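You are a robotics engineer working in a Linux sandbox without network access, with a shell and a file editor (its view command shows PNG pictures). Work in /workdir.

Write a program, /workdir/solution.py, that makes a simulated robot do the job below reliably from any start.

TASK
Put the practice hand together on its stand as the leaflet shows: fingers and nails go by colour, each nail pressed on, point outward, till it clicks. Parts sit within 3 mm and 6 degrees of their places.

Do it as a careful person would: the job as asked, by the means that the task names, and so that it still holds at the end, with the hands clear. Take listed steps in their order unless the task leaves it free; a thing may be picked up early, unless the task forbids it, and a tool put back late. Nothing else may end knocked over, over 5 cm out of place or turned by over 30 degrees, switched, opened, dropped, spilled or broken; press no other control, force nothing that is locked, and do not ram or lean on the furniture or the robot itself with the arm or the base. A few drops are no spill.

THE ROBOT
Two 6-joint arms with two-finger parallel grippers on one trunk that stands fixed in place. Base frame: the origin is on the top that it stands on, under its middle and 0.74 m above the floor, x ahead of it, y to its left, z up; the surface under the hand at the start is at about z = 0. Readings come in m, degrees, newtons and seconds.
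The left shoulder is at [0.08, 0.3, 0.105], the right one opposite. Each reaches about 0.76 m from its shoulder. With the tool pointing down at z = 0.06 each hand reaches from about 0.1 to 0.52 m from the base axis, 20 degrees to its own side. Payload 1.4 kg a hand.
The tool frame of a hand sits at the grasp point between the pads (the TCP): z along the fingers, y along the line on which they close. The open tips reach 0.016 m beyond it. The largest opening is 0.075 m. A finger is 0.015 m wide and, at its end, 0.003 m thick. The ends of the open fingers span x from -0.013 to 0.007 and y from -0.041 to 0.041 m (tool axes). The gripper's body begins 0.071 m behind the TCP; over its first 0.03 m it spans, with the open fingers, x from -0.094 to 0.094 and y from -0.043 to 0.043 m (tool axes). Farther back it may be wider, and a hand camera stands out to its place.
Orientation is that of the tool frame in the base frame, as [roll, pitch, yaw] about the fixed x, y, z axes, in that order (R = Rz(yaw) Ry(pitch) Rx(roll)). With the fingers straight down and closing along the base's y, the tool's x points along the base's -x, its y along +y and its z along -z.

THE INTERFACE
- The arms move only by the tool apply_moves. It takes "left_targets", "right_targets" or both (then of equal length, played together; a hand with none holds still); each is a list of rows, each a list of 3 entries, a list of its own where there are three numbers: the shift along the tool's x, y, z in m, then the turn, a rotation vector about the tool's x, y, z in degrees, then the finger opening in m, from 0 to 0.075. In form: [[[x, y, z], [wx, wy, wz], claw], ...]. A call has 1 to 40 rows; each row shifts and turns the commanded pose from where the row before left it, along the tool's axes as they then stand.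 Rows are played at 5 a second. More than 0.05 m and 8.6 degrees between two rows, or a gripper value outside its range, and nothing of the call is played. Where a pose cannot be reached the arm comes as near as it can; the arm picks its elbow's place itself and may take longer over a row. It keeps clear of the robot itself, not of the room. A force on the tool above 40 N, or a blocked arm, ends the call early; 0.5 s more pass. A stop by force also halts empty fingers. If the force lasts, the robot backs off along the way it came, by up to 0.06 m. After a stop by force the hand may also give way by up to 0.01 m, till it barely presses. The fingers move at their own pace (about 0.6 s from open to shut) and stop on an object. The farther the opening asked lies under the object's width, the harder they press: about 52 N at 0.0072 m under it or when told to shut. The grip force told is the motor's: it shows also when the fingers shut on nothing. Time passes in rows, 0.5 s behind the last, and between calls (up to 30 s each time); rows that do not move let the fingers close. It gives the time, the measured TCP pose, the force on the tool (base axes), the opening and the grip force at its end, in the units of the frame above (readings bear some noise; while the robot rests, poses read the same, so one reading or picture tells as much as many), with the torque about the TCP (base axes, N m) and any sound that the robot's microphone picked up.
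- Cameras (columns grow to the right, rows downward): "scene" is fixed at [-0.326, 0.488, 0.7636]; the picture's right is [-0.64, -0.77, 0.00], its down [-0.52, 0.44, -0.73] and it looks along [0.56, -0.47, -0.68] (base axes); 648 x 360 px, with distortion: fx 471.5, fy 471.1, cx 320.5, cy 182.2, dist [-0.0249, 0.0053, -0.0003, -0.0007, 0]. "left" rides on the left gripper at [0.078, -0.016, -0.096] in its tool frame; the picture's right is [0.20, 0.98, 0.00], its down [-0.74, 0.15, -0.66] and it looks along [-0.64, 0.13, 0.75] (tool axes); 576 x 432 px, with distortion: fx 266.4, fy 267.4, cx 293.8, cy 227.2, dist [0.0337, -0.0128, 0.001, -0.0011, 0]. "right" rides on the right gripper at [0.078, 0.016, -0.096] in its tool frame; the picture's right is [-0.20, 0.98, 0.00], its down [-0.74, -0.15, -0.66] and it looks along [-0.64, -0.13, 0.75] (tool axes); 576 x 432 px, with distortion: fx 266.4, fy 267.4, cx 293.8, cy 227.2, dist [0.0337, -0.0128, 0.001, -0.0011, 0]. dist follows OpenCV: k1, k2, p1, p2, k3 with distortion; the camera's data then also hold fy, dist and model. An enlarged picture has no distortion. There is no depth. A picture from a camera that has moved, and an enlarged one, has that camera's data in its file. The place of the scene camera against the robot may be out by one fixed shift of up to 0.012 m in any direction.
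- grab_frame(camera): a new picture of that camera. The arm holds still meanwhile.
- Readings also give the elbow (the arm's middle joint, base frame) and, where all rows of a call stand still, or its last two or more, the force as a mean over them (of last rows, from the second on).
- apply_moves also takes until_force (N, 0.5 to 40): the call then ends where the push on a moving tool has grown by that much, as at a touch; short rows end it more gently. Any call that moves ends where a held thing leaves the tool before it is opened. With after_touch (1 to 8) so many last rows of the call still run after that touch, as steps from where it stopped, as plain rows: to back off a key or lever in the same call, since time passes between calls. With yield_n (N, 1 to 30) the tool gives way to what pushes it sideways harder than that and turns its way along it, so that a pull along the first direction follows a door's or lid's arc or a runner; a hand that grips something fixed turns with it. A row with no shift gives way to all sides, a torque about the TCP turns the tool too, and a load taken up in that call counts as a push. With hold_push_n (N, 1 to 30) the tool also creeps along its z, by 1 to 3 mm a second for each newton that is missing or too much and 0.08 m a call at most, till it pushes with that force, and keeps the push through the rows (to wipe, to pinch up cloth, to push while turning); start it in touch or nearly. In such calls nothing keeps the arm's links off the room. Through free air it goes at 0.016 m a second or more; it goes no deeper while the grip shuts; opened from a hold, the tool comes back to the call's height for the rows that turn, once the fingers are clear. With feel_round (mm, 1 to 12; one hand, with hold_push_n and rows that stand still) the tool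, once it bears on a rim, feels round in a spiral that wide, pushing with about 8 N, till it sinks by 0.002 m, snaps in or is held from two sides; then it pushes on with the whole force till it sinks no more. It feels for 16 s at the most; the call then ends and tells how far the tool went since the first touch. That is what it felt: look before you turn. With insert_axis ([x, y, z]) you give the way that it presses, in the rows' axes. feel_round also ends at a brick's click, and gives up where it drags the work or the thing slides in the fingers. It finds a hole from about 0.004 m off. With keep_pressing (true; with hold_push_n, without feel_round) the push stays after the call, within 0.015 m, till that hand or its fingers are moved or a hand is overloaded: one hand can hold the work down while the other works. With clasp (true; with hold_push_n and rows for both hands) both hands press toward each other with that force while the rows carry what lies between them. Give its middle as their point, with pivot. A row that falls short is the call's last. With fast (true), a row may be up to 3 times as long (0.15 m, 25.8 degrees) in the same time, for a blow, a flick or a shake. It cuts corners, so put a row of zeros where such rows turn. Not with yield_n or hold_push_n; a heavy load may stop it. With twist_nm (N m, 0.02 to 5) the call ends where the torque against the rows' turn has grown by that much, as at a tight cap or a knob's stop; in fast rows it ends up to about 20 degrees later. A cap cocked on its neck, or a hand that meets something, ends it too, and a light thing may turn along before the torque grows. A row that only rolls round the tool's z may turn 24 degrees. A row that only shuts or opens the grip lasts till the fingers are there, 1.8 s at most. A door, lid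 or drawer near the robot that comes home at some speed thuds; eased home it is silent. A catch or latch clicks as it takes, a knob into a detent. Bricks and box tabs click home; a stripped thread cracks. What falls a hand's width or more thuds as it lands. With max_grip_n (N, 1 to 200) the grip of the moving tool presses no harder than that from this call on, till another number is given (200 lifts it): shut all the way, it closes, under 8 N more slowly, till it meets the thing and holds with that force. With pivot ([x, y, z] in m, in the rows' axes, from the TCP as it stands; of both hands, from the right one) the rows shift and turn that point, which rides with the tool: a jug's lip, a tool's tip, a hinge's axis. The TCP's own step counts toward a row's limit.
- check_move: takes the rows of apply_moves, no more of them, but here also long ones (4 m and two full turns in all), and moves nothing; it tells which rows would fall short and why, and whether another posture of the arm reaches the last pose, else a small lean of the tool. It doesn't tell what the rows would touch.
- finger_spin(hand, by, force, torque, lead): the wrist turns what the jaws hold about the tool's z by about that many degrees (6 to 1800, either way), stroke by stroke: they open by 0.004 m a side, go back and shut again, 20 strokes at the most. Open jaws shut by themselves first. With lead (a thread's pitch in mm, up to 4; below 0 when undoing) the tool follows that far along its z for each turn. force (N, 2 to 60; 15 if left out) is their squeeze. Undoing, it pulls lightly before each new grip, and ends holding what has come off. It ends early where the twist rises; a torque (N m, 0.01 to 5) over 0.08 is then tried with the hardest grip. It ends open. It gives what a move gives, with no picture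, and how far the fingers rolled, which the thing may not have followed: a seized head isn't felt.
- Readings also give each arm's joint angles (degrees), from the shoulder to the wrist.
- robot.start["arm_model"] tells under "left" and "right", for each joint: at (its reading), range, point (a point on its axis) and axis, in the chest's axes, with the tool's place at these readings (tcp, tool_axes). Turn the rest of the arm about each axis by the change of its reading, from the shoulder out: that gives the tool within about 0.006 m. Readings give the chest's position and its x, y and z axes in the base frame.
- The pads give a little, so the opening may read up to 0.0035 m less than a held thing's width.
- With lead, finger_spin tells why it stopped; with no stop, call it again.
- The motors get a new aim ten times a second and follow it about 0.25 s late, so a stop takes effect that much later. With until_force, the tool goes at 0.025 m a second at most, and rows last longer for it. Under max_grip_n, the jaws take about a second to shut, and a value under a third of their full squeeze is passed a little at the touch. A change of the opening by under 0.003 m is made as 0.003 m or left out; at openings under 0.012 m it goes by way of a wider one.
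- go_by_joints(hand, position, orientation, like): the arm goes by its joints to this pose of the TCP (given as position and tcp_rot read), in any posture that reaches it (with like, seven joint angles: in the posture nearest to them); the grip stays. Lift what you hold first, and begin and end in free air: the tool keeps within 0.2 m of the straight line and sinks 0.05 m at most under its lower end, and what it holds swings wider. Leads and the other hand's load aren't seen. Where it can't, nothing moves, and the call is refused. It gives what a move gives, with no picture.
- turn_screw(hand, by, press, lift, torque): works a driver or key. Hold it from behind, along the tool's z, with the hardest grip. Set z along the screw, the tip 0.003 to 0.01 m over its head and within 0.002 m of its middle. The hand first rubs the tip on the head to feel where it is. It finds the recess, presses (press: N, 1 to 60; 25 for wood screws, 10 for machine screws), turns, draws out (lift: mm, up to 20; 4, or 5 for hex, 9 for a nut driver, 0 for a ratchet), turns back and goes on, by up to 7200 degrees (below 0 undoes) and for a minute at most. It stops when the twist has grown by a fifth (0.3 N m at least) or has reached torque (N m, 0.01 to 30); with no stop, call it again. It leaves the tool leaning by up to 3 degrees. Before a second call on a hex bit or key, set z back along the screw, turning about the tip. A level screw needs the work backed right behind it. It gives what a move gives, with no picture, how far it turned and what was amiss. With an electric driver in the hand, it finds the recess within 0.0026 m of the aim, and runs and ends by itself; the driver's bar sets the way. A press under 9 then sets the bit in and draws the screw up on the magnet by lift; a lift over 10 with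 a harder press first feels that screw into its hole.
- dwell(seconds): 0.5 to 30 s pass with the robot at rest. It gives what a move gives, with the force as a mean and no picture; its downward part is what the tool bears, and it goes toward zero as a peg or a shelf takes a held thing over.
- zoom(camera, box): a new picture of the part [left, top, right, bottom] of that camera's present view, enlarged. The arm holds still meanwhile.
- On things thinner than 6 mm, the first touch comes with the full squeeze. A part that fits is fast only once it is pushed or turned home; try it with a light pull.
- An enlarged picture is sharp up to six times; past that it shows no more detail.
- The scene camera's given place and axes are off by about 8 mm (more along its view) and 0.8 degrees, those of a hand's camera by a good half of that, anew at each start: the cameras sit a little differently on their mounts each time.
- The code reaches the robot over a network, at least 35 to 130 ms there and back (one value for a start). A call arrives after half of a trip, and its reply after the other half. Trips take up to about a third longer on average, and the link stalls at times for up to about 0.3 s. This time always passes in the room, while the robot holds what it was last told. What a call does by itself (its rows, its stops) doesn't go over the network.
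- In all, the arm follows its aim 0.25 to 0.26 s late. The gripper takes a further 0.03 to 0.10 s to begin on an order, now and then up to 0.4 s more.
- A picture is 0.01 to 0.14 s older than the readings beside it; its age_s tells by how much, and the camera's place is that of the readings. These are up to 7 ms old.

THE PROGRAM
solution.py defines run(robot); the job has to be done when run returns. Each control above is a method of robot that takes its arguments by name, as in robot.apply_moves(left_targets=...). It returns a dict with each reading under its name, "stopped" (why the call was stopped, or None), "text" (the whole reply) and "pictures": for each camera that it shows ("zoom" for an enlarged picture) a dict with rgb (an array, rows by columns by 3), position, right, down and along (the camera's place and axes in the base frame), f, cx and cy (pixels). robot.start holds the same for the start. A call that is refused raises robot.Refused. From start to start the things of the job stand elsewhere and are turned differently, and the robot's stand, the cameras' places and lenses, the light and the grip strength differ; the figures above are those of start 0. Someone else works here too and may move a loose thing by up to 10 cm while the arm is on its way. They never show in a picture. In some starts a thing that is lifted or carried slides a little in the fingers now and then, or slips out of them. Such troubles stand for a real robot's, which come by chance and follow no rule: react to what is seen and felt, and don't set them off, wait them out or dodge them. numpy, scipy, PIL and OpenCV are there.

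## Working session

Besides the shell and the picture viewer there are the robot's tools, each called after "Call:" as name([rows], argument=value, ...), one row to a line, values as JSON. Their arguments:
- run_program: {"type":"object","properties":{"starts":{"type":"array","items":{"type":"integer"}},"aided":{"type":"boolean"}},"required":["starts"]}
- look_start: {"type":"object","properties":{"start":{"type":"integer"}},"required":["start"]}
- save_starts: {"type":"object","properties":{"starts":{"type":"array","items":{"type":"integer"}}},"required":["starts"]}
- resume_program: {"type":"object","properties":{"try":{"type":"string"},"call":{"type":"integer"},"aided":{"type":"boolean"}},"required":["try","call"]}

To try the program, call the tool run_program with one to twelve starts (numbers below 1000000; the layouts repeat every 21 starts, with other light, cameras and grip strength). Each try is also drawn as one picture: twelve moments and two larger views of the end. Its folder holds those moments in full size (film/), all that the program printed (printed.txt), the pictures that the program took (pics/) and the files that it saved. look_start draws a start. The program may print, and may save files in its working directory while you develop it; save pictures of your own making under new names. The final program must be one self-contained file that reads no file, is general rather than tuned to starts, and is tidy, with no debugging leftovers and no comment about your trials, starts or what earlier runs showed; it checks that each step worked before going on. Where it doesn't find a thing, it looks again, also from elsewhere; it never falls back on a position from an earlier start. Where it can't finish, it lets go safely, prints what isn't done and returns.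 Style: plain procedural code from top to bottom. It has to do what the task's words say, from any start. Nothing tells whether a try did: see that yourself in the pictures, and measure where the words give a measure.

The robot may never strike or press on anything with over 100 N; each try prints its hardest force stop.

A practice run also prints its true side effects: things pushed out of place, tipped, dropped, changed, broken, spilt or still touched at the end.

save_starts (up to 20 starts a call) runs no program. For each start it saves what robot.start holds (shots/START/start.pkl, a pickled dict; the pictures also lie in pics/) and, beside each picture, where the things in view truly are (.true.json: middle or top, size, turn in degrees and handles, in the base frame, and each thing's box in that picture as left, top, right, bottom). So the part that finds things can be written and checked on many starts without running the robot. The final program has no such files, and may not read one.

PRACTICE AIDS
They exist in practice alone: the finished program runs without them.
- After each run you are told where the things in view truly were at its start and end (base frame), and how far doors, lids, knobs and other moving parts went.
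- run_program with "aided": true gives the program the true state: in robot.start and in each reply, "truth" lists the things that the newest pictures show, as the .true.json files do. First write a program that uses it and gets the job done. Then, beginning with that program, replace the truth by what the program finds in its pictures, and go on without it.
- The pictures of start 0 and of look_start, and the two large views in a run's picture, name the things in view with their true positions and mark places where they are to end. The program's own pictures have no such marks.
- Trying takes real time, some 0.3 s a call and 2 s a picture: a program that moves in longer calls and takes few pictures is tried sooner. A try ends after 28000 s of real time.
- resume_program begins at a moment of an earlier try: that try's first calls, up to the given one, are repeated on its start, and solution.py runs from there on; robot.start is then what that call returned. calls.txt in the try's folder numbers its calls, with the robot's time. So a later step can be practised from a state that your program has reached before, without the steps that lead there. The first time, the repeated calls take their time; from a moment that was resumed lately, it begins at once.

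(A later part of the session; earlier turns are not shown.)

```bash
cd /workdir && cat src/80*.py src/30*.py src/40*.py
```

```text
# ---------------------------------------------------------------- choosing grasps
# Few grasps reach both where a part lies and its seat. Where none does, the part is put down on a
# free spot and taken anew, by either hand. Costs count in such steps.

STANDOFF = 0.06
PAD = np.array([1.1, 0, 9.5]) * MM
# By kind: the part's width, its weight and the jaws' squeeze in N; how far it is lifted, how high it
# hovers before it is seated, how far it may then be rolled, the point of it that goes in first,
# and how closely its seat holds it.
HANDLING = {
    "palm": Record(width=0.046, weight=1.4, squeeze=30, rise=0.03, hover=0.0235, roll=6 * DEG, key=(0, 0, 0),
                   fit=certainty(0.6, 0.6, 0.15, 0.15, 0.15, 1)),
    "finger": Record(width=0.017, weight=0.1, squeeze=30, rise=0.03, hover=0.025, roll=16 * DEG, key=(0, 0, 0),
                     fit=certainty(0.7, 0.7, 0.15, 0.3, 0.5, np.inf)),
    "nail": Record(width=0.015, weight=0.0, squeeze=50, rise=0.024, hover=0.0093, roll=2.5 * DEG,
                   key=(0, TAB_MIDDLE * MM, -TAB_DEPTH * MM), fit=certainty(0.5, 0.7, 2, 3, 3, 4))}


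def opening_for(width):
    return 1.28 * width + 7 * MM


def jaw_poses(turns, tilts, leans, width):
    """Tool poses round a thing of some width at the origin, with the jaws' lowest corner level with it.

    A tilt is about the closing line and lifts the camera; a lean is across it and lifts one jaw.
    """
    depth = 6 * MM * (np.cos(tilts) + np.abs(np.sin(tilts)))
    height = np.abs(np.sin(leans)) * width / 2
    return shift(z=height) @ spin(Z, turns) @ spin(X, leans) @ shift(z=depth) @ DOWN @ spin(Y, tilts) @ shift(*-PAD)


def grasps_of(body):
    """Tool poses in a part's frame that take it across its width, and what each costs for its lean."""
    if body.kind == "palm":
        places, most_tilt, most_lean = (-45, -54, -62), 36, 0
    elif body.kind == "finger":
        places, most_tilt, most_lean = (0.55 * SLOT_PLACES[body.colour] + 3,), 36, 32
    else:
        places, most_tilt, most_lean = (-2.5,), 54, 24
    places, turns, tilts, leans = combinations(places, (-90, 90), np.arange(-most_tilt, most_tilt + 1, 9),
                                               np.arange(-most_lean, most_lean + 1, 8))
    floors = np.minimum(0.8 - 0.2 * np.abs(leans), -0.4) - np.abs(tilts) / 60 if body.kind == "nail" else 2.5
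    tools = shift(0, places * MM, floors * MM) @ jaw_poses(turns * DEG, tilts * DEG, leans * DEG, HANDLING[body.kind].width)
    gripper = carry(tools, np.vstack([jaw_points(HANDLING[body.kind].width + 5 * MM), GRIPPER_POINTS]))
    fits = (gap_to_solids(body.shape.solids, gripper) > 0).all(-1) | (body.kind != "palm")
    costs = (0.4 * np.abs(leans / 8) ** 3 if body.kind == "nail" else (leans / 20) ** 2) + np.abs(places - places[0]) / 60
    return Record(tools=tools[fits], costs=costs[fits])


def strain(room, arm, body, tools, reserve=0.0, shut=False):
    """What it costs an arm to work on a part at tool poses: endless where it is out of reach or blocked.

    It costs more near poses at which the arm has had a setback.
    """
    flat, handling = tools.reshape(-1, 4, 4), HANDLING[body.kind]
    q = readings_for(arm, np.stack([flat, raised(flat, handling.rise)]))
    spare = joint_room(q).min(0) + reserve
    gaps, opening = np.full((2, len(flat)), -1.0), arm.gape if arm.load is body else opening_for(handling.width)
    for index in np.array_split(np.flatnonzero(spare > 0), len(flat) // 4000 + 1):
        gaps[:, index] = clearance(room, arm, q[0, index], 0.0 if shut else opening) + reserve / DEG * MM
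    costs = np.exp(-np.abs(spare) / (3 * DEG)) + 0.5 * np.exp(-np.abs(gaps[0]) / (1.5 * MM)) + (gaps[1] < 0)
    costs += 0.3 * ((np.arcsin(flat[:, Z, X]) - 8 * DEG) / (40 * DEG)) ** 4
    for failure in arm.failures:
        costs += np.exp(-(length(flat[:, :3, 3] - failure[:3, 3]) / 0.03) ** 2 - ((flat - failure)[:, :3, :3] ** 2).sum((1, 2)) / 0.2)
    return np.where(gaps[0] > 0, costs, np.inf).reshape(tools.shape[:-2])


def seat_of(body):
    return place_of(body.parent) @ body.seat


def seats_for(body):
    """The seat on the parent, also rolled a little either way, and what each roll costs."""
    handling, shares = HANDLING[body.kind], np.linspace(-1, 1, 5)
    key = shift(*handling.key)
    return body.seat @ key @ spin(Y, shares * handling.roll) @ inverse(key), 1.2 * shares ** 2


def seat_costs(room, arm, body, grasps, reserve=0.0):
    """What it costs an arm to seat a part that it holds by any of some grasps (seats x grasps).

    The camera should see the palm's or the finger's seat. How a nail lies in the jaws shows only from low down,
    and best from behind it.
    """
    seats, costs = seats_for(body)
    tools = (place_of(body.parent) @ seats)[:, None] @ grasps
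    tilts, leans = np.arcsin(grasps[:, Z, X]), np.arcsin(grasps[:, Z, Y])
    in_front = grasps[:, Y, X] > 0
    if body.kind == "nail":
        blind = 0.6 * (np.maximum(tilts / DEG + np.where(in_front, 9, -4), 0) / 9) ** 2
        awkward = (tilts / (32 * DEG)) ** 2 + (leans / (18 * DEG)) ** 4
    else:
        blind = 0.4 * (in_front != (body.kind == "palm"))
        awkward = 0.3 * (((tilts - 5 * DEG) / (28 * DEG)) ** 2 + (leans / (20 * DEG)) ** 4)
    return costs[:, None] + blind + awkward + strain(room, arm, body, tools, reserve)


def family_of(job, body):
    """A body and all that sits on it."""
    return [body] + [each for part in job.things if part.parent is body and part.seated for each in family_of(job, part)]


def free_spots(job, room, body, count):
    """Poses in which a part could lie on bare table, well away from all else."""
    crowded = cv2.dilate((room.heights > 0).astype(np.uint8), disc(0.016 / FINE)[1])
    crowded |= cv2.distanceTransform(job.table.astype(np.uint8), cv2.DIST_L2, 5) * FINE < 0.05
    crowded |= cv2.distanceTransform((room.heights < 0.04).astype(np.uint8), cv2.DIST_L2, 5) * FINE < 0.07
    places = map_points(FINE)[crowded == 0]
    places = places[np.min([length(places - arm.foot) for arm in job.arms], 0) < 0.55]
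    places = places[job.random.integers(len(places), size=6 * count)]
    spots = shift(*places.T) @ spin(Z, job.random.uniform(-np.pi, np.pi, len(places))) @ rests_of(body)[0]
    return spots[crowded[cells_of(carry(spots, body.shape.points), FINE)].max(-1) == 0][:count]


def plan_for(job, body):
    """What it costs to finish a part from each grasp of each arm, and from each of some free spots."""
    grasps, family = grasps_of(body), family_of(job, body)
    room, seat_room = survey_room(job, family), survey_room(job, family + [body.parent] * (body.kind == "nail"))
    spots = free_spots(job, room, body, 60000 // len(grasps.tools))[:600]
    held = np.array([seat_costs(seat_room, arm, body, grasps.tools).min(0) for arm in job.arms])
    at_spots = np.stack([strain(room, arm, body, spots[:, None] @ grasps.tools) for arm in job.arms], 1)
    for _ in range(3):
        lying = np.sort((at_spots + grasps.costs + held).reshape(len(spots), -1), 1)[:, :2].mean(1) + 1
        held = np.minimum(held, (at_spots + lying[:, None, None]).min(0))
    return Record(room=room, seat_room=seat_room, grasps=grasps.tools, spots=spots, held=held + grasps.costs, lying=lying)


def ways_down(plan, body):
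    """Poses in which a held part could be put down, as it usually lies or else rolled, and what each then costs."""
    rolls = np.arange(-165, 181, 15) if body.kind != "palm" else np.zeros(0)
    rolled = spin(Y, rolls * DEG)
    rests = np.vstack([rests_of(body)[:1], raised(rolled, -carry(rolled, body.shape.corners)[..., Z].min(-1))])
    poses = (plan.spots @ inverse(rests[0]))[:, None] @ rests
    costs = np.minimum(plan.lying, 50 * length(plan.spots[:, :3, 3]))[:, None] + np.r_[0, 1.5 + np.abs(rolls) / 5]
    return poses.reshape(-1, 4, 4), costs.ravel()


def cheapest(job, costs, grasps):
    """The arm and the grasp with the least cost."""
    which, grasp = np.unravel_index(costs.argmin(), costs.shape)
    if not np.isfinite(costs[which, grasp]):
        raise Setback("neither arm can reach")
    return job.arms[which], grasps[grasp]

# ---------------------------------------------------------------- arm model

UPPER_ARM = 0.264
FOREARM = (0.245, 0.06)
WRIST = 0.074
SHOULDER_OUT = 0.02
SHOULDER_HEIGHT = 0.105
FLANGE = spin(Y, np.pi / 2) @ shift(0.044, 0, 0.1663)
JOINT_LOW = np.array([-140, -22, 29, -84, -82, -114]) * DEG
JOINT_HIGH = np.array([140, 105, 142, 84, 82, 114]) * DEG
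JOINT_RESERVE = 3 * DEG
LOOKOUT = np.array([0, -10, 70, 80, 0, 0]) * DEG
PERCH = np.array([0, -10, 48, 80, 0, 0]) * DEG
DOWN = spin(Y, np.pi)
LINK_RADIUS = 0.05
STIFFNESS = np.array([80, 80, 80, 10, 10, 10])
MASSES = (1.47, 0.98, 0.47, 0.40, 0.5)
# By joint: its give per N m of load, the play that the load takes up, the play that it trails by,
# how far its aim usually leads it, the band round that in which friction holds it, and the spread
# of its fixed and of its passing error.
GIVE = np.array([0, 0.05, 0, 0.37, 0.38, 0]) * DEG
LOADED_PLAY = np.array([0, 0, 0, 0.1, 0.12, 0]) * DEG
TRAILING_PLAY = np.array([0.17, 0.03, 0.02, 0.02, 0.05, 0.03]) * DEG
USUAL_LEAD = np.array([0, -0.1, -0.3, 0.2, 0, 0]) * DEG
FRICTION_BAND = np.array([0.2, 0.55, 0.35, 0.3, 0.37, 0.29]) * DEG
BIAS_SPREAD = np.array([0.7, 0.8, 0.9, 2.5, 1.8, 2.5]) * DEG
SLACK_SPREAD = np.array([0.06, 0.04, 0.05, 0.1, 0.1, 0.2]) * DEG
USUAL_FOOTING = np.array([0, 0, -1.2 * MM, 0, -0.74 * DEG, 0])
FOOTING_SPREAD = np.array([15 * MM, 2.5 * MM, 3 * MM, 0.4 * DEG, 0.4 * DEG, 0])


def links(base, q):
    """The frames of shoulder, elbow, wrist, neck and tool at joint angles q (... x 6)."""
    q = np.moveaxis(np.asarray(q), -1, 0)
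    shoulder = base @ spin(Z, q[0]) @ shift(SHOULDER_OUT) @ spin(Y, q[1])
    elbow = shoulder @ shift(z=UPPER_ARM) @ spin(Y, q[2] - np.pi / 2)
    wrist = elbow @ shift(FOREARM[0], 0, FOREARM[1]) @ spin(Y, q[3])
    neck = wrist @ shift(WRIST) @ spin(Z, -q[4])
    return shoulder, elbow, wrist, neck, neck @ spin(X, q[5]) @ FLANGE


def joints_for(base, tool):
    """Joint angles that put the tool at a pose, or at each of many; NaN where it is too far."""
    neck = inverse(base) @ tool @ inverse(FLANGE)
    out = neck[..., :3, 3]
    swing = np.arctan2(out[..., Y], out[..., X])
    axes = spin(Z, -swing) @ neck
    pitch = np.arctan2(-axes[..., 2, 0], axes[..., 0, 0])
    pitch = np.where(pitch < -np.pi / 2, pitch + 2 * np.pi, pitch)
    radius = length(out[..., :2]) - SHOULDER_OUT - WRIST * np.cos(pitch)
    height = out[..., Z] + WRIST * np.sin(pitch)
    forearm = np.hypot(*FOREARM)
    cosine = (radius ** 2 + height ** 2 - UPPER_ARM ** 2 - forearm ** 2) / (2 * UPPER_ARM * forearm)
    bend = np.where(np.abs(cosine) < 1, np.arccos(np.clip(cosine, -1, 1)), np.nan)
    lean = np.arctan2(radius, height) - np.arctan2(forearm * np.sin(bend), UPPER_ARM + forearm * np.cos(bend))
    elbow = bend + np.arctan2(FOREARM[1], FOREARM[0])
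    return np.stack([swing, lean, elbow, pitch + np.pi / 2 - lean - elbow,
                     np.arcsin(np.clip(-axes[..., 1, 0], -1, 1)),
                     np.arctan2(-axes[..., 1, 2], axes[..., 1, 1])], -1)


def joint_room(q):
    """How far the tightest joint is from its limit; below zero beyond it."""
    return np.nan_to_num(np.minimum(q - JOINT_LOW, JOINT_HIGH - q).min(-1), nan=-1.0)


def droop(base, q):
    """How far each joint gives under the arm's own weight."""
    shoulder, elbow, wrist, neck, tool = links(base, q)
    places = [pose[..., :3, 3] for pose in (shoulder, elbow, wrist, neck)]
    middles = [(places[0] + places[1]) / 2, (places[1] + places[2]) / 2, 0.2 * places[2] + 0.8 * places[3],
               places[3] + 0.01 * tool[..., :3, Z], places[3] + 0.08 * tool[..., :3, Z]]
    axes = [shoulder[..., :3, Y]] * 3 + [-neck[..., :3, Z]]
    torques = np.zeros(np.shape(q))
    for joint, (place, axis) in enumerate(zip(places, axes)):
        lever = sum(mass * (middle - place) for mass, middle in zip(MASSES[joint:], middles[joint:]))
        torques[..., joint + 1] = (np.cross(lever, (0, 0, -9.81)) * axis).sum(-1)
    return GIVE * torques + LOADED_PLAY * np.tanh(torques / 0.05)


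def joint_errors(arm, q, errors):
    """True minus read joint angles. An arm's errors are six biases, six slacks and a nudge of its base."""
    return errors[..., :6] + errors[..., 6:12] + droop(arm.base, q) + TRAILING_PLAY * arm.play


def true_links(arm, q, errors=None):
    """Where an arm's links truly are when its joints read q."""
    errors = arm.errors if errors is None else errors
    return links(nudged(arm.base, errors[..., 12:]), q + joint_errors(arm, q, errors))


def tool_pose(arm, errors=None):
    return true_links(arm, arm.q, errors)[-1]


def readings_for(arm, tool):
    """What the joints have to read for the tool truly to be at a pose."""
    q = joints_for(nudged(arm.base, arm.errors[12:]), tool)
    return q - joint_errors(arm, q, arm.errors)

# ---------------------------------------------------------------- what is known, and how well

def claim_slots(job, spreads):
    """Make room in the filter for more unknowns."""
    first = len(job.covariance)
    job.covariance = np.pad(job.covariance, (0, len(spreads)))
    slots = np.arange(first, first + len(spreads))
    job.covariance[slots, slots] = np.square(spreads)
    return slots


def new_body(job, name, kind, form=None, colour=None):
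    """Something with a pose: in the base frame, or in the tool frame while a hand has it."""
    body = Record(name=name, kind=kind, shape=form, colour=colour, pose=None, hand=None, seen=False, likeness=0.0,
                  seated=False, clicked=False, nudges=0, parent=None, seat=None, slots=claim_slots(job, np.zeros(6)))
    job.bodies.append(body)
    return body


def spread(x, y, z, about_x, about_y, about_z):
    """Standard deviations of a pose, given in mm and degrees."""
    return np.array([x * MM, y * MM, z * MM, about_x * DEG, about_y * DEG, about_z * DEG])


def certainty(*deviations):
    """The information matrix for standard deviations of a pose in mm and degrees."""
    return np.diag(spread(*deviations) ** -2)


def assume(job, body, pose, spreads, hand=None):
    """Forget what was known of a body's pose and begin anew from a guess."""
    body.pose, body.hand = pose, hand
    job.covariance[body.slots, :] = job.covariance[:, body.slots] = 0
    job.covariance[body.slots, body.slots] = np.square(spreads)


def loosen(job, body, spreads, about=None):
    """Allow that a body has shifted, and turned about its origin or about a point in its outer frame."""
    changes = np.diag(spreads)
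    if about is not None:
        changes[:, :3] += np.cross(changes[:, 3:], body.pose[:3, 3] - about)
    job.covariance[np.ix_(body.slots, body.slots)] += changes.T @ changes


def place_of(body, changes=None):
    """A body's pose in the base frame, if need be for each row of changes to the unknowns."""
    pose = body.pose if changes is None else nudged(body.pose, changes[..., body.slots])
    if body.hand is None:
        return pose
    errors = None if changes is None else body.hand.errors + changes[..., body.hand.slots]
    return tool_pose(body.hand, errors) @ pose


def slopes_of(job, pose_for):
    """A pose that depends on the unknowns, and its slopes by them (6 x unknowns)."""
    poses = pose_for(np.vstack([np.zeros(len(job.covariance)), 1e-6 * np.eye(len(job.covariance))]))
    return poses[0], step_between(poses[0], poses[1:]).T / 1e-6


def rebase(job, body, pose_for, spreads, hand=None):
    """Give a body a pose that follows from other unknowns, keeping the ties between them."""
    pose, slopes = slopes_of(job, pose_for)
    ties = slopes @ job.covariance
    job.covariance[body.slots, :] = ties
    job.covariance[:, body.slots] = ties.T
    job.covariance[np.ix_(body.slots, body.slots)] = ties @ slopes.T + np.diag(np.square(spreads))
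    body.pose, body.hand = pose, hand


def attach(job, body, arm, spreads):
    rebase(job, body, lambda changes: inverse(place_of(arm.jaws, changes)) @ place_of(body, changes), spreads, arm)
    arm.load = body


def detach(job, arm, spreads):
    body, arm.load = arm.load, None
    body.seen = False
    if body.kind == "palm":
        body.shape = palm_shape()
    rebase(job, body, lambda changes: place_of(body, changes), spreads)


def sighting(job, camera, body):
    """A body's expected pose before a camera, with its slopes and covariance."""
    pose, slopes = slopes_of(job, lambda changes: inverse(place_of(camera, changes)) @ place_of(body, changes))
    return pose, slopes, slopes @ job.covariance @ slopes.T + 1e-12 * np.eye(6)


def apply_changes(job, changes):
    for arm in job.arms:
        arm.errors = arm.errors + changes[arm.slots]
    for body in job.bodies:
        if body.pose is not None:
            body.pose = nudged(body.pose, changes[body.slots])


def learn(job, camera, body, seen, information):
    """Take in a body's pose before a camera, known with this information matrix."""
    total = np.zeros(len(job.covariance))
    for _ in range(3):
        expected, slopes, prior = sighting(job, camera, body)
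        gain = job.covariance @ slopes.T @ np.linalg.solve(np.eye(6) + information @ prior, information)
        changes = gain @ (step_between(expected, seen) + slopes @ total) - total
        apply_changes(job, changes)
        total += changes
    job.covariance -= gain @ slopes @ job.covariance
    job.covariance = (job.covariance + job.covariance.T) / 2


def note_joints(job, arm, path):
    """Follow an arm along read joint angles; what was learnt of its slack fades as it moves."""
    path = np.vstack([arm.q, path])
    for turns in np.diff(path, axis=0):
        arm.play = np.clip(arm.play - turns / (0.15 * DEG), -1, 1)
    moved = np.maximum(np.abs(path - arm.q).max(0) - 0.06 * DEG, 0)
    kept = np.exp(-moved / (4 * DEG) - moved.sum() / (60 * DEG))
    slots = arm.slots[6:12]
    arm.errors[6:12] *= kept
    job.covariance[slots, :] *= kept[:, None]
    job.covariance[:, slots] *= kept
    job.covariance[slots, slots] += (1 - kept ** 2) * SLACK_SPREAD ** 2
    job.covariance[arm.slots[:6], arm.slots[:6]] += (0.015 * DEG) ** 2 * moved.sum()
    arm.q = path[-1]
```

```bash
cd /workdir && cat src/74*.py src/75*.py
```

```text
# ---------------------------------------------------------------- spotting things by their colours

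# By sort of surface: its hue, how far that may be off, and its least and most saturation.
HUES = {"red": (358, 13, 0.5, 1), "yellow": (46, 11, 0.48, 1), "green": (143, 25, 0.38, 1), "blue": (219, 18, 0.45, 1),
        "purple": (277, 22, 0.35, 1), "skin": (21, 12, 0.17, 0.68), "table": (112, 50, 0.07, 0.33)}
TABLE_TINT = np.array([-0.14, 0, -0.16])


def rays_of(view, pixels):
    """The directions, in the base's axes, in which pixels look."""
    flat = (pixels - view.centre) / view.focal
    return unit(np.concatenate([flat, np.ones(flat.shape[:-1] + (1,))], -1)) @ view.pose[:3, :3].T


def on_level(eye, rays, heights):
    """Where rays from an eye come down to heights."""
    return eye + rays * ((heights - eye[Z]) / np.minimum(rays[..., Z], -0.02))[..., None]


def hidden_by_arms(job, view, step=8):
    """Which pixels of a view look at an arm or at what it holds."""
    columns, rows = (np.arange(step / 2, size, step) for size in view.size)
    eye, rays = view.pose[:3, 3], rays_of(view, np.stack(combinations(rows, columns)[::-1], -1))
    hidden = ~in_sight(job, eye, on_level(eye, rays, 0), [body for body in job.bodies if not body.hand], 3 * MM)
    for arm in job.arms:
        balls = arm_balls(arm, arm.q)[0][:-7 if arm is view.camera.hand else None] - eye
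        hidden |= (rays @ balls.T > np.sqrt(np.maximum(length(balls) ** 2 - LINK_RADIUS ** 2, 0))).any(-1)
    return cv2.resize(hidden.reshape(len(rows), -1).astype(np.uint8), view.size.tolist(), interpolation=cv2.INTER_NEAREST) > 0


def balance_camera(view, pixels):
    """Take a camera's colour cast and brightness from those of some pixels that show the green table."""
    tints = np.log((pixels + 1e-3) / (pixels[:, 1:2] + 1e-3))
    table = (tints.sum(1) < -0.17) & (tints[:, 0] < 0.03) & (tints > -0.5).all(1) & (pixels[:, 1] > 0.22) & (pixels[:, 1] < 0.93)
    if table.mean() > 0.15:
        view.camera.gains = np.exp(TABLE_TINT - np.median(tints[table], 0)).astype(np.float32)
        view.camera.brightness = np.median(pixels[table, 1])


def signs_in(job, view):
    """For each sort of surface a picture that is 1 where it shows, -1 where it does not, and 0 where that is open."""
    shows = ~hidden_by_arms(job, view)
    balance_camera(view, view.image[::5, ::5][shows[::5, ::5]])
    hue, saturation, value = cv2.split(cv2.cvtColor(view.image * view.camera.gains, cv2.COLOR_RGB2HSV))
    value /= view.camera.brightness
    sorts = {sort: (np.abs((hue - middle + 180) % 360 - 180) < off) & (saturation > least) & (saturation <= most) & (value > 0.25)
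             for sort, (middle, off, least, most) in HUES.items()}
    sorts["dark"] = (value < 0.4) | (value < 0.68) & ~sorts["table"] & (saturation < 0.35)
    sorts["bright"] = (value > 0.8) & (saturation < 0.2) & ~sorts["table"]
    signs = {sort: cv2.GaussianBlur((2 * mask.astype(np.float32) - 1) * shows, (0, 0), 1) for sort, mask in sorts.items()}
    for sign in signs.values():
        sign[[0, -1]] = sign[:, [0, -1]] = 0
    return signs


def rub_out(view, signs, body, pose):
    """Take the leaflet, or a part's coloured marks, out of the signs, so that nothing else is taken for them."""
    patches = [(part.corners, [part.sort]) for part in body.shape.marks if part.sort in COLOURS]
    for corners, sorts in [(body.shape.corners, signs)] if body.kind == "leaflet" else patches:
        seen = carry(inverse(view.pose) @ pose, corners)
        if seen[:, Z].min() > 0.02:
            hull = cv2.convexHull(project(view, seen).astype(np.int32))
            for sort in sorts:
                cv2.fillConvexPoly(signs[sort], hull, 0)
                cv2.polylines(signs[sort], [hull], True, 0, int(6 * MM * view.focal / seen[:, Z].mean()) + 1)


def likeness(view, signs, probes, poses):
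    """How well a view bears out some groups of probes at each of many poses, from -1 to 1."""
    before_camera = (inverse(view.pose) @ poses).astype(np.float32)
    groups = [group.sign * sample(signs[group.sort], project(view, carry(before_camera, group.points))) for group in probes]
    scores = [group.mean(-1) / np.maximum((group != 0).mean(-1), 0.7) for group in groups]
    return 0.7 * np.mean(scores, 0) + 0.3 * np.min(scores, 0)


def spot(job, view, signs, body, tilt=0.0):
    """The pose of a body that a view bears out best, and how well. It may be tilted by some degrees."""
    probes, size = body.shape.probes, radius_of(body)
    _, blobs, stats, _ = cv2.connectedComponentsWithStats((signs[probes[0].sort] > 0.5).astype(np.uint8))
    if not blobs.any():
        return None, 0.0
    count, chances = int(4e5 * size), np.maximum(stats[blobs[blobs > 0], cv2.CC_STAT_AREA], 100) ** -0.8
    pixels = job.random.choice(np.argwhere(blobs)[:, ::-1], count, p=chances / chances.sum())
    poses = spin(Z, job.random.uniform(-np.pi, np.pi, count)) @ rests_of(body)[0]
    points = carry(poses, job.random.choice(probes[0].points, (count, 1)))[:, 0]
    poses[:, :3, 3] += on_level(view.pose[:3, 3], rays_of(view, pixels), points[:, Z]) - points
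    poses = poses[job.table[cells_of(poses[:, :3, 3], FINE)]]
    if not len(poses):
        return None, 0.0
    for share in np.geomspace(1, 0.15, 7):
        scores = likeness(view, signs, probes[:2] if share > 0.6 else probes, poses)
        kept = poses[np.argsort(-scores)[:int(40 * share)]]
        steps = job.random.normal(0, share, (30 * len(kept), 6)) * (size / 8, size / 8, 0, tilt * DEG, tilt * DEG, 0.15)
        poses = np.vstack([kept, nudged(np.repeat(kept, 30, 0), steps)])
    scores = likeness(view, signs, probes, poses)
    return poses[scores.argmax()], scores.max()


def hull_map(points, margin):
    """Which fine cells lie within a margin of the convex hull of points."""
    inside = np.zeros(map_points(FINE).shape[:2], np.uint8)
    cv2.fillConvexPoly(inside, cv2.convexHull(np.stack(cells_of(points, FINE)[::-1], -1)), 1)
    return cv2.distanceTransform(1 - inside, cv2.DIST_L2, 5) * FINE <= margin


def map_table(job, view, signs):
    """Widen the table, as far as it is known, by the green that a view shows from not too flat an angle."""
    points = map_points(FINE)
    green = (sample(signs["table"], pixels_of(view, points)) > 0.9) & (unit(view.pose[:3, 3] - points)[..., Z] > 0.4)
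    green &= np.min([length(points - arm.foot) for arm in job.arms], 0) < 0.9
    green = cv2.morphologyEx(green.astype(np.uint8), cv2.MORPH_OPEN, disc(8)[1], borderValue=0) > 0
    job.table = hull_map(points[green | job.table], 0)
    job.table[[0, -1]] = job.table[:, [0, -1]] = False


def map_free_space(job, found=None):
    """Once the leaflet is found, nothing else that is tall is taken to stand among the parts or close round them."""
    if found is not None and found is not job.leaflet:
        job.ground.append(corners_of(found))
    feet = np.array([arm.foot for arm in job.arms])
    job.known = hull_map(feet, 0.12)
    if job.ground and job.leaflet.pose is not None:
        job.known = hull_map(np.vstack(job.ground), 0.2) | hull_map(np.vstack(job.ground + [feet]), 0.12)


# ---------------------------------------------------------------- finding things

NAIL_AT_REST = shift(z=5.9 * MM) @ spin(X, -24 * DEG)
NAIL_AREA = 350 * MM ** 2
VIEW_NOISE = np.diag(spread(0.7, 0.7, 0.7, 0.4, 0.4, 0.4) ** 2)


def rests_of(body):
    """The ways in which a thing can lie on a level top, the usual one first."""
    rolls = {"nail": ((42, 5), (170, 6.2)), "finger": ((85, 8.6), (145, 14.5))}.get(body.kind, ())
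    rolled = [shift(z=height * MM) @ spin(Y, side * roll * DEG) for roll, height in rolls for side in (-1, 1)]
    return [NAIL_AT_REST, shift(z=TAB_DEPTH * MM)] + rolled if body.kind == "nail" else [np.eye(4)] + rolled


def floors_under(job, point):
    """The heights of the level tops that a part round a point may lie on."""
    floors = [0.0]
    for body, height in ((job.stand, PLATE_TOP), (job.holder, HOLDER_TOP)):
        if body.pose is not None:
            outside = (np.abs(carry(inverse(body.pose), [point])[0]) - body.shape.corners.max(0))[:2].max()
            floors = floors * bool(outside > -0.015) + [height * MM] * bool(outside < 0.015)
    return floors


def resting_poses(job, body, point, turn):
    """The poses in which a thing can lie over a point with its y axis turned by an angle."""
    floors = floors_under(job, point) if body.parent else [0.0]
    rests = [raised(rest, floor) for floor in floors for rest in rests_of(body)]
    if body.kind == "nail" and HOLDER_TOP * MM in floors:
        rests.append(shift(z=POST_TOP * MM))
    return shift(*point[:2]) @ spin(Z, turn) @ np.array(rests)


def settle(job, body):
    """Take in that a thing which was seen in its seat, or lying as usual on a top, is borne by it."""
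    if body.seated:
        learn(job, body.parent, body, body.seat, HANDLING[body.kind].fit)
        return
    rests = resting_poses(job, body, body.pose[:3, 3], heading(body.pose))
    misses = length((step_between(body.pose, rests) / spread(1, 1, 4, *[13 if body.kind == "nail" else 4] * 2, 1))[:, 2:5])
    rest = rests[misses.argmin()]
    if misses.min() < 1:
        tilt = 5 if body.kind == "nail" or rest[Z, Z] < 0.9 else 0.2
        learn(job, job.trunk, body, rest, certainty(np.inf, np.inf, 0.2 + tilt / 10, tilt, tilt, np.inf))


def guesses_at(job, view, body, pose):
    """The ways in which a thing can lie so as to show where it was spotted."""
    turns = heading(pose) + np.pi * np.arange(2 if body.kind in ("stand", "holder", "nail") else 1)
    if body is job.stand and job.palm.seated:
        turns = turns[np.cos(turns - heading(body.pose)) > 0]
    poses = np.vstack([resting_poses(job, body, pose[:3, 3], turn) for turn in turns])
    middle, *others = carry(np.vstack([[pose], poses]), body.shape.probes[0].points).mean(1)
    sight = middle - view.pose[:3, 3]
    poses[:, :3, 3] += middle - others + np.outer((others - middle)[:, Z] / min(sight[Z], -0.03), sight)
    return list(poses)


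def fit_views(job, views, body, pose, spreads):
    """Fit a guess at a body's pose to one view after another. Its score is the mean quality of the fits."""
    covariance, score, fit = np.diag(spreads ** 2), 0.0, None
    for view in views:
        axes = block_diag(*[view.pose[:3, :3]] * 2)
        fit = fit_outline(job, view, body, inverse(view.pose) @ pose, axes.T @ covariance @ axes + VIEW_NOISE)
        if fit:
            information = tempered(fit)
            information = axes @ np.linalg.solve(np.eye(6) + information @ VIEW_NOISE, information) @ axes.T
            gain = covariance @ np.linalg.solve(np.eye(6) + information @ covariance, information)
            pose = nudged(pose, gain @ step_between(pose, view.pose @ fit.seen))
            covariance = covariance - gain @ covariance
            score += (fit.quality - 0.005 * fit.surprise ** 2) / len(views)
    sound = bool(fit) and fit.match > 0.55 and fit.count > 0.2 * sum(part.count for part in body.shape.marks)
    return Record(pose=pose, score=score, fit=fit, sound=sound)


def best_of(guesses):
    """The best guess, with its lead over those that are turned much otherwise."""
    best = max(guesses, key=lambda guess: guess.score)
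    rivals = [guess.score for guess in guesses if length(step_between(best.pose, guess.pose)[3:]) > 25 * DEG]
    best.lead = best.score - max(rivals, default=0)
    return best


def evidence_in(job, view, body, middle):
    """A smaller copy of a view that tells for each pixel what it counts for a nail's shell, or its tab, to lie there."""
    small = Record(pose=view.pose, focal=view.focal / 3, centre=(view.centre - 1) / 3, size=view.size // 3)
    colour, table = (cv2.resize(view.signs[sort], small.size.tolist(), interpolation=cv2.INTER_AREA)
                     for sort in (body.colour, "table"))
    eye, rays = view.pose[:3, 3], rays_of(small, np.moveaxis(np.indices(small.size), 0, -1).swapaxes(0, 1))
    shows = in_sight(job, eye, eye + length(middle - eye) * rays.reshape(-1, 3), [body] + [arm.jaws for arm in job.arms])
    share = (shows.reshape(colour.shape) | (colour > 0)) * (length(middle - eye) / small.focal) ** 2 / NAIL_AREA
    small.worths = np.array([np.maximum(colour, 0.5 * colour), -0.7 * (colour + np.maximum(table, 0))]) * share
    return small


def coverage(evidence, body, poses):
    """How well a nail's shell and tab, drawn at each of some poses, cover what the views show of them."""
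    scores = np.zeros(len(poses))
    for small in evidence:
        before_camera = inverse(small.pose) @ poses
        outlines = [(16 * project(small, carry(before_camera, part))).astype(np.int32) for part in body.shape.parts]
        for k, pose in enumerate(before_camera):
            canvas = np.full(small.worths.shape[1:], 2, np.uint8)
            for part in (0, 1) if pose[:3, Z] @ pose[:3, 3] > 0 else (1, 0):
                cv2.fillConvexPoly(canvas, cv2.convexHull(outlines[part][k]), part, cv2.LINE_8, 4)
            scores[k] += small.worths[0][canvas == 0].sum() + small.worths[1][canvas == 1].sum()
    return scores / len(evidence)


def ray_to_nail(view, body):
    """The direction in which a view shows the middle of a nail's patch of colour."""
    pixels = np.argwhere(view.signs[body.colour] > 0.5)[:, ::-1]
    sight = view.spotted[:3, 3] - view.pose[:3, 3]
    pixels = pixels[length(np.cross(rays_of(view, pixels), sight)) < 0.022]
    return rays_of(view, np.array(cv2.minAreaRect(pixels.astype(np.float32))[0]))


def fit_nail(job, views, body):
    """A nail may lie anyhow, so try it in all attitudes where the views' lines of sight to it cross."""
    across = np.array([np.eye(3) - np.outer(ray, ray) for ray in (ray_to_nail(view, body) for view in views)])
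    middle = np.linalg.lstsq(np.vstack(across), np.hstack([each @ view.pose[:3, 3] for each, view in zip(across, views)]), None)[0]
    evidence = [evidence_in(job, view, body, middle) for view in views]
    turns, pitches, rolls = combinations(np.arange(0, 360, 30), (-24, 0, 24), np.arange(0, 360, 45))
    poses = shift(*middle) @ spin(Z, turns * DEG) @ spin(X, pitches * DEG) @ spin(Y, rolls * DEG) @ shift(z=-3 * MM)
    poses = poses[np.argsort(-coverage(evidence, body, poses))[:24]]
    for share in np.geomspace(1, 0.3, 6):
        steps = job.random.normal(0, share, (len(poses), 8, 6)) * spread(1.5, 1.5, 1.5, 8, 8, 6) * (np.arange(8) > 0)[:, None]
        trials = nudged(poses[:, None], steps)
        scores = coverage(evidence, body, trials.reshape(-1, 4, 4)).reshape(len(poses), -1)
        poses = trials[np.arange(len(poses)), scores.argmax(1)]
    guesses, spreads = [], spread(2, 2, 2, 9, 9, 8)
    for pose in poses[np.argsort(-scores.max(1))[:8]]:
        guess = fit_views(job, views, body, fit_views(job, views, body, pose, spreads).pose, spreads)
        guess.score += 2 * coverage(evidence, body, guess.pose[None])[0]
        guesses.append(guess)
    return best_of(guesses)


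def adopt(job, view, body, guess, spreads):
    """Take a fitted guess for a thing's pose. What sits on the thing is taken to have gone along with it."""
    assume(job, body, guess.pose, spreads)
    if body.parent is None:
        body.pose = resting_poses(job, body, guess.pose[:3, 3], heading(guess.pose))[0]
    learn(job, view.camera, body, guess.fit.seen, tempered(guess.fit))
    view.pose = place_of(view.camera)
    for part in family_of(job, body)[1:]:
        if length(offset_of(part)[:3]) > 4 * MM:
            rebase(job, part, lambda changes: place_of(part.parent, changes) @ part.seat, spread(1, 1, 0.3, 1, 1, 3))
            part.seen = False


def glimpse(job, view, signs, body):
    """Look all over a wide view for a thing, and note where it lies if it shows better than it did before."""
    pose, score = spot(job, view, signs, body)
    if score > max(0.7 if body.kind == "nail" else 0.3, body.likeness - 0.1):
        spreads = spread(3, 3, 0.5, 1, 1, 4) * (1 + 5 * radius_of(body))
        guess = best_of([fit_views(job, [view], body, start, spreads) for start in guesses_at(job, view, body, pose) if start[Z, Z] > 0.9])
        say('glimpse', body.name, '%.2f' % score, guess.sound, guess.fit and '%.2f %d' % (guess.fit.match, guess.fit.count), euler(guess.pose))
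        if guess.sound or guess.fit and (body.kind == "nail" or body.parent and score > 0.6):
            adopt(job, view, body, guess, spread(50, 50, 3, 3, 3, 10) if body.parent else spread(50, 50, 0.3, 0.3, 0.3, 10))
            body.likeness = score
            if guess.sound and body.kind != "nail":
                map_free_space(job, body)
    if score > 0.4 and body.parent:
        rub_out(view, signs, body, pose)


def survey(job, view):
    """Learn from the things that a wide view shows where they were expected, and look all over it for the others."""
    signs = signs_in(job, view)
    map_table(job, view, signs)
    for body in job.things:
        if body.hand:
            continue
        sure = body.seen or body.likeness and body.kind != "nail"
        if not (sure and observe(job, view, body)):
            if body.pose is not None and likeness(view, signs, body.shape.probes[:1], body.pose) < -0.5:
                body.seen, body.likeness = False, 0.0
            if not body.seen and (not body.seated or body is job.palm):
                glimpse(job, view, signs, body)
        if body.pose is not None:
            rub_out(view, signs, body, body.pose)


def go_to_look(job, points, distance, used, steepness):
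    """Bring the better placed hand's camera to look at points from a new side. A hand with a load is preferred."""
    def cost(arm):
        away = length(points.mean(0) - arm.foot)
        return abs(away - 0.35) + 0.2 * tool_pose(arm)[Z, 3] - (arm.load is not None)

    for farther in (1, 1.8):
        for arm in sorted(job.arms, key=cost):
            park(job, other_arm(job, arm))
            direction = take_vantage(job, arm, points, farther * distance, used, steepness)
            if direction is not None:
                used.append(direction)
                return arm.camera
    raise Setback("neither hand can look there")


def sight_of(job, camera, body, pose, margin):
    """An enlarged view of where a thing is thought to be, with its signs and with where the thing was spotted in it."""
    view = view_of(job, camera, carry(pose, body.shape.corners), margin)
    view.signs = signs_in(job, view)
    for other in job.things:
        if other is not body and other.pose is not None:
            rub_out(view, view.signs, other, place_of(other))
    view.spotted, score = spot(job, view, view.signs, body, 6 * (body.kind == "palm"))
    view.shows = score > 0.4
    return view


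def pins_show(view, pose):
    """Whether the heads of both pins show where a pose of the stand has them. Only they tell which way it faces."""
    rings = np.array([[ring(PIN_MIDDLE[X], PIN_MIDDLE[Y] + at, PIN_TOP, radius) for at in HOLES] for radius in (1.5, 9)])
    pixels = pixels_of(view, carry(pose, rings * MM))
    heads, around = np.median(sample(view.image, pixels).mean(-1), -1)
    return within(view, pixels).all() and (heads > 1.15 * around).all()


def credible(job, view, body, pose):
    """Whether more than its outline speaks for a pose: a stand's pins have to show, and a finger in its socket is upright."""
    if body is job.stand:
        return job.palm.seated or pins_show(view, pose)
    if body.kind == "finger" and job.palm.pose is not None and pose[Z, Z] < 0.8:
        return length((carry(pose, [(0, 0, 8 * MM)])[0] - seat_of(body)[:3, 3])[:2]) > 0.015
    return True


def examine(job, body):
    """Go near where a thing is thought to be, and look at it from new sides until it is clear how it lies."""
    is_nail, pose, used, views, poses = body.kind == "nail", body.pose, [], [], [body.pose]
    if body.parent and body.parent.pose is not None and length(offset_of(body)[:3]) < 0.03:
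        poses.append(seat_of(body))
    for left in (3, 2, 1, 0):
        camera = go_to_look(job, carry(pose, body.shape.corners), 0.17 + radius_of(body), used, (45 if is_nail else 55) * DEG)
        doubt = 0 if views else doubt_of(job, camera, body)
        view = sight_of(job, camera, body, pose, 0.02 + 2 * doubt)
        if view.shows and doubt > radius_of(body) / 3:
            view = sight_of(job, camera, body, view.spotted, 0.02)
        if not view.shows and (is_nail or not body.seated):
            if left < 3 and not views:
                return False
            continue
        views.append(view)
        if is_nail and len(views) == 1:
            pose = view.spotted
            continue
        if is_nail:
            guess = fit_nail(job, views, body)
            clear = guess.sound and guess.score > 1.1 and guess.lead > 0.06 * left
        else:
            poses += guesses_at(job, view, body, view.spotted) + [view.spotted] if view.shows else []
            spreads = spread(2, 2, 2, 7, 7, 6) if body.parent else spread(2, 2, 0.2, 0.5, 0.5, 3)
            guesses = [fit_views(job, views[-2:], body, start, spreads) for start in poses[:2] + poses[:1:-1][:12]]
            for each in guesses:
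                each.score -= 0.1 * (each.pose[Z, Z] < 0.8)
            told = [each for each in guesses if credible(job, view, body, each.pose)]
            guess = best_of(told or guesses)
            clear = guess.sound and (len(views) > 1 or guess.fit.match > 0.75) and (bool(told) or left == 0)
        say('examine', body.name, clear, '%.2f lead %.2f' % (guess.score, guess.lead), euler(guess.pose), tr(body))
        show(job, view, body, guess)
        pose = guess.pose
        if clear:
            adopt(job, view, body, guess, spread(4, 4, 3, 3, 3, 4) if body.parent else spread(10, 10, 0.3, 0.3, 0.3, 5))
            body.seen, body.likeness, body.seated = True, 1.0, in_seat(body)
            look_round(job, camera, body)
            settle(job, body)
            map_free_space(job, body)
            return True
    return False


def look_round(job, camera, body):
    """Look also at the things that lie close enough to a loose part to be in the jaws' way."""
    for other in job.things if body.parent and not body.seated else ():
        if other is not body and other.pose is not None and not other.hand:
            if gap_to_solids(other.shape.solids, carry(inverse(other.pose), corners_of(body))).min() < 0.02:
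                look_at(job, camera, other)


def search(job, last_place):
    """Survey one wide view after another: round the last known place, from the scene camera, and from all over."""
    places, used = map_points(0.05).reshape(-1, 3), []
    reach = np.min([length(places - arm.foot) for arm in job.arms], 0)
    places = places[(reach < 0.65) & (reach > 0.12) & (places[:, X] > 0.05)]
    promise = np.exp(-length(places - (places.mean(0) if last_place is None else last_place)) / 0.25)
    for turn in range(10):
        if turn % 5 == (last_place is not None):
            for arm in job.arms:
                park(job, arm)
            survey(job, wide_view(job, job.scene, 3))
        else:
            target = places[(promise * (job.table[cells_of(places, FINE)] + 0.1)).argmax()]
            promise *= 1 - 0.9 * np.exp(-(length(places - target) / 0.2) ** 2)
            try:
                camera = go_to_look(job, target[None], 0.33 if job.known[cells_of(target, FINE)] else 0.5, used, 65 * DEG)
            except Setback:
                continue
            survey(job, wide_view(job, camera, 2))
        yield


def find(job, body):
    """See a thing from near, searching for it if it is not where it was. It may have been moved with what it sat on."""
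    seated = body.seated
    if body.likeness and examine(job, body) and body.seated >= seated:
        return
    if seated:
        body.seated, body.parent.seen = True, False
        find(job, body.parent)
        if examine(job, body):
            return
    body.likeness, body.seated = 0.0, False
    for _ in search(job, None if body.pose is None else body.pose[:3, 3]):
        if body.likeness and examine(job, body):
            return
        body.likeness = 0.0
    raise Setback(f"the {body.name} is nowhere to be seen")
```

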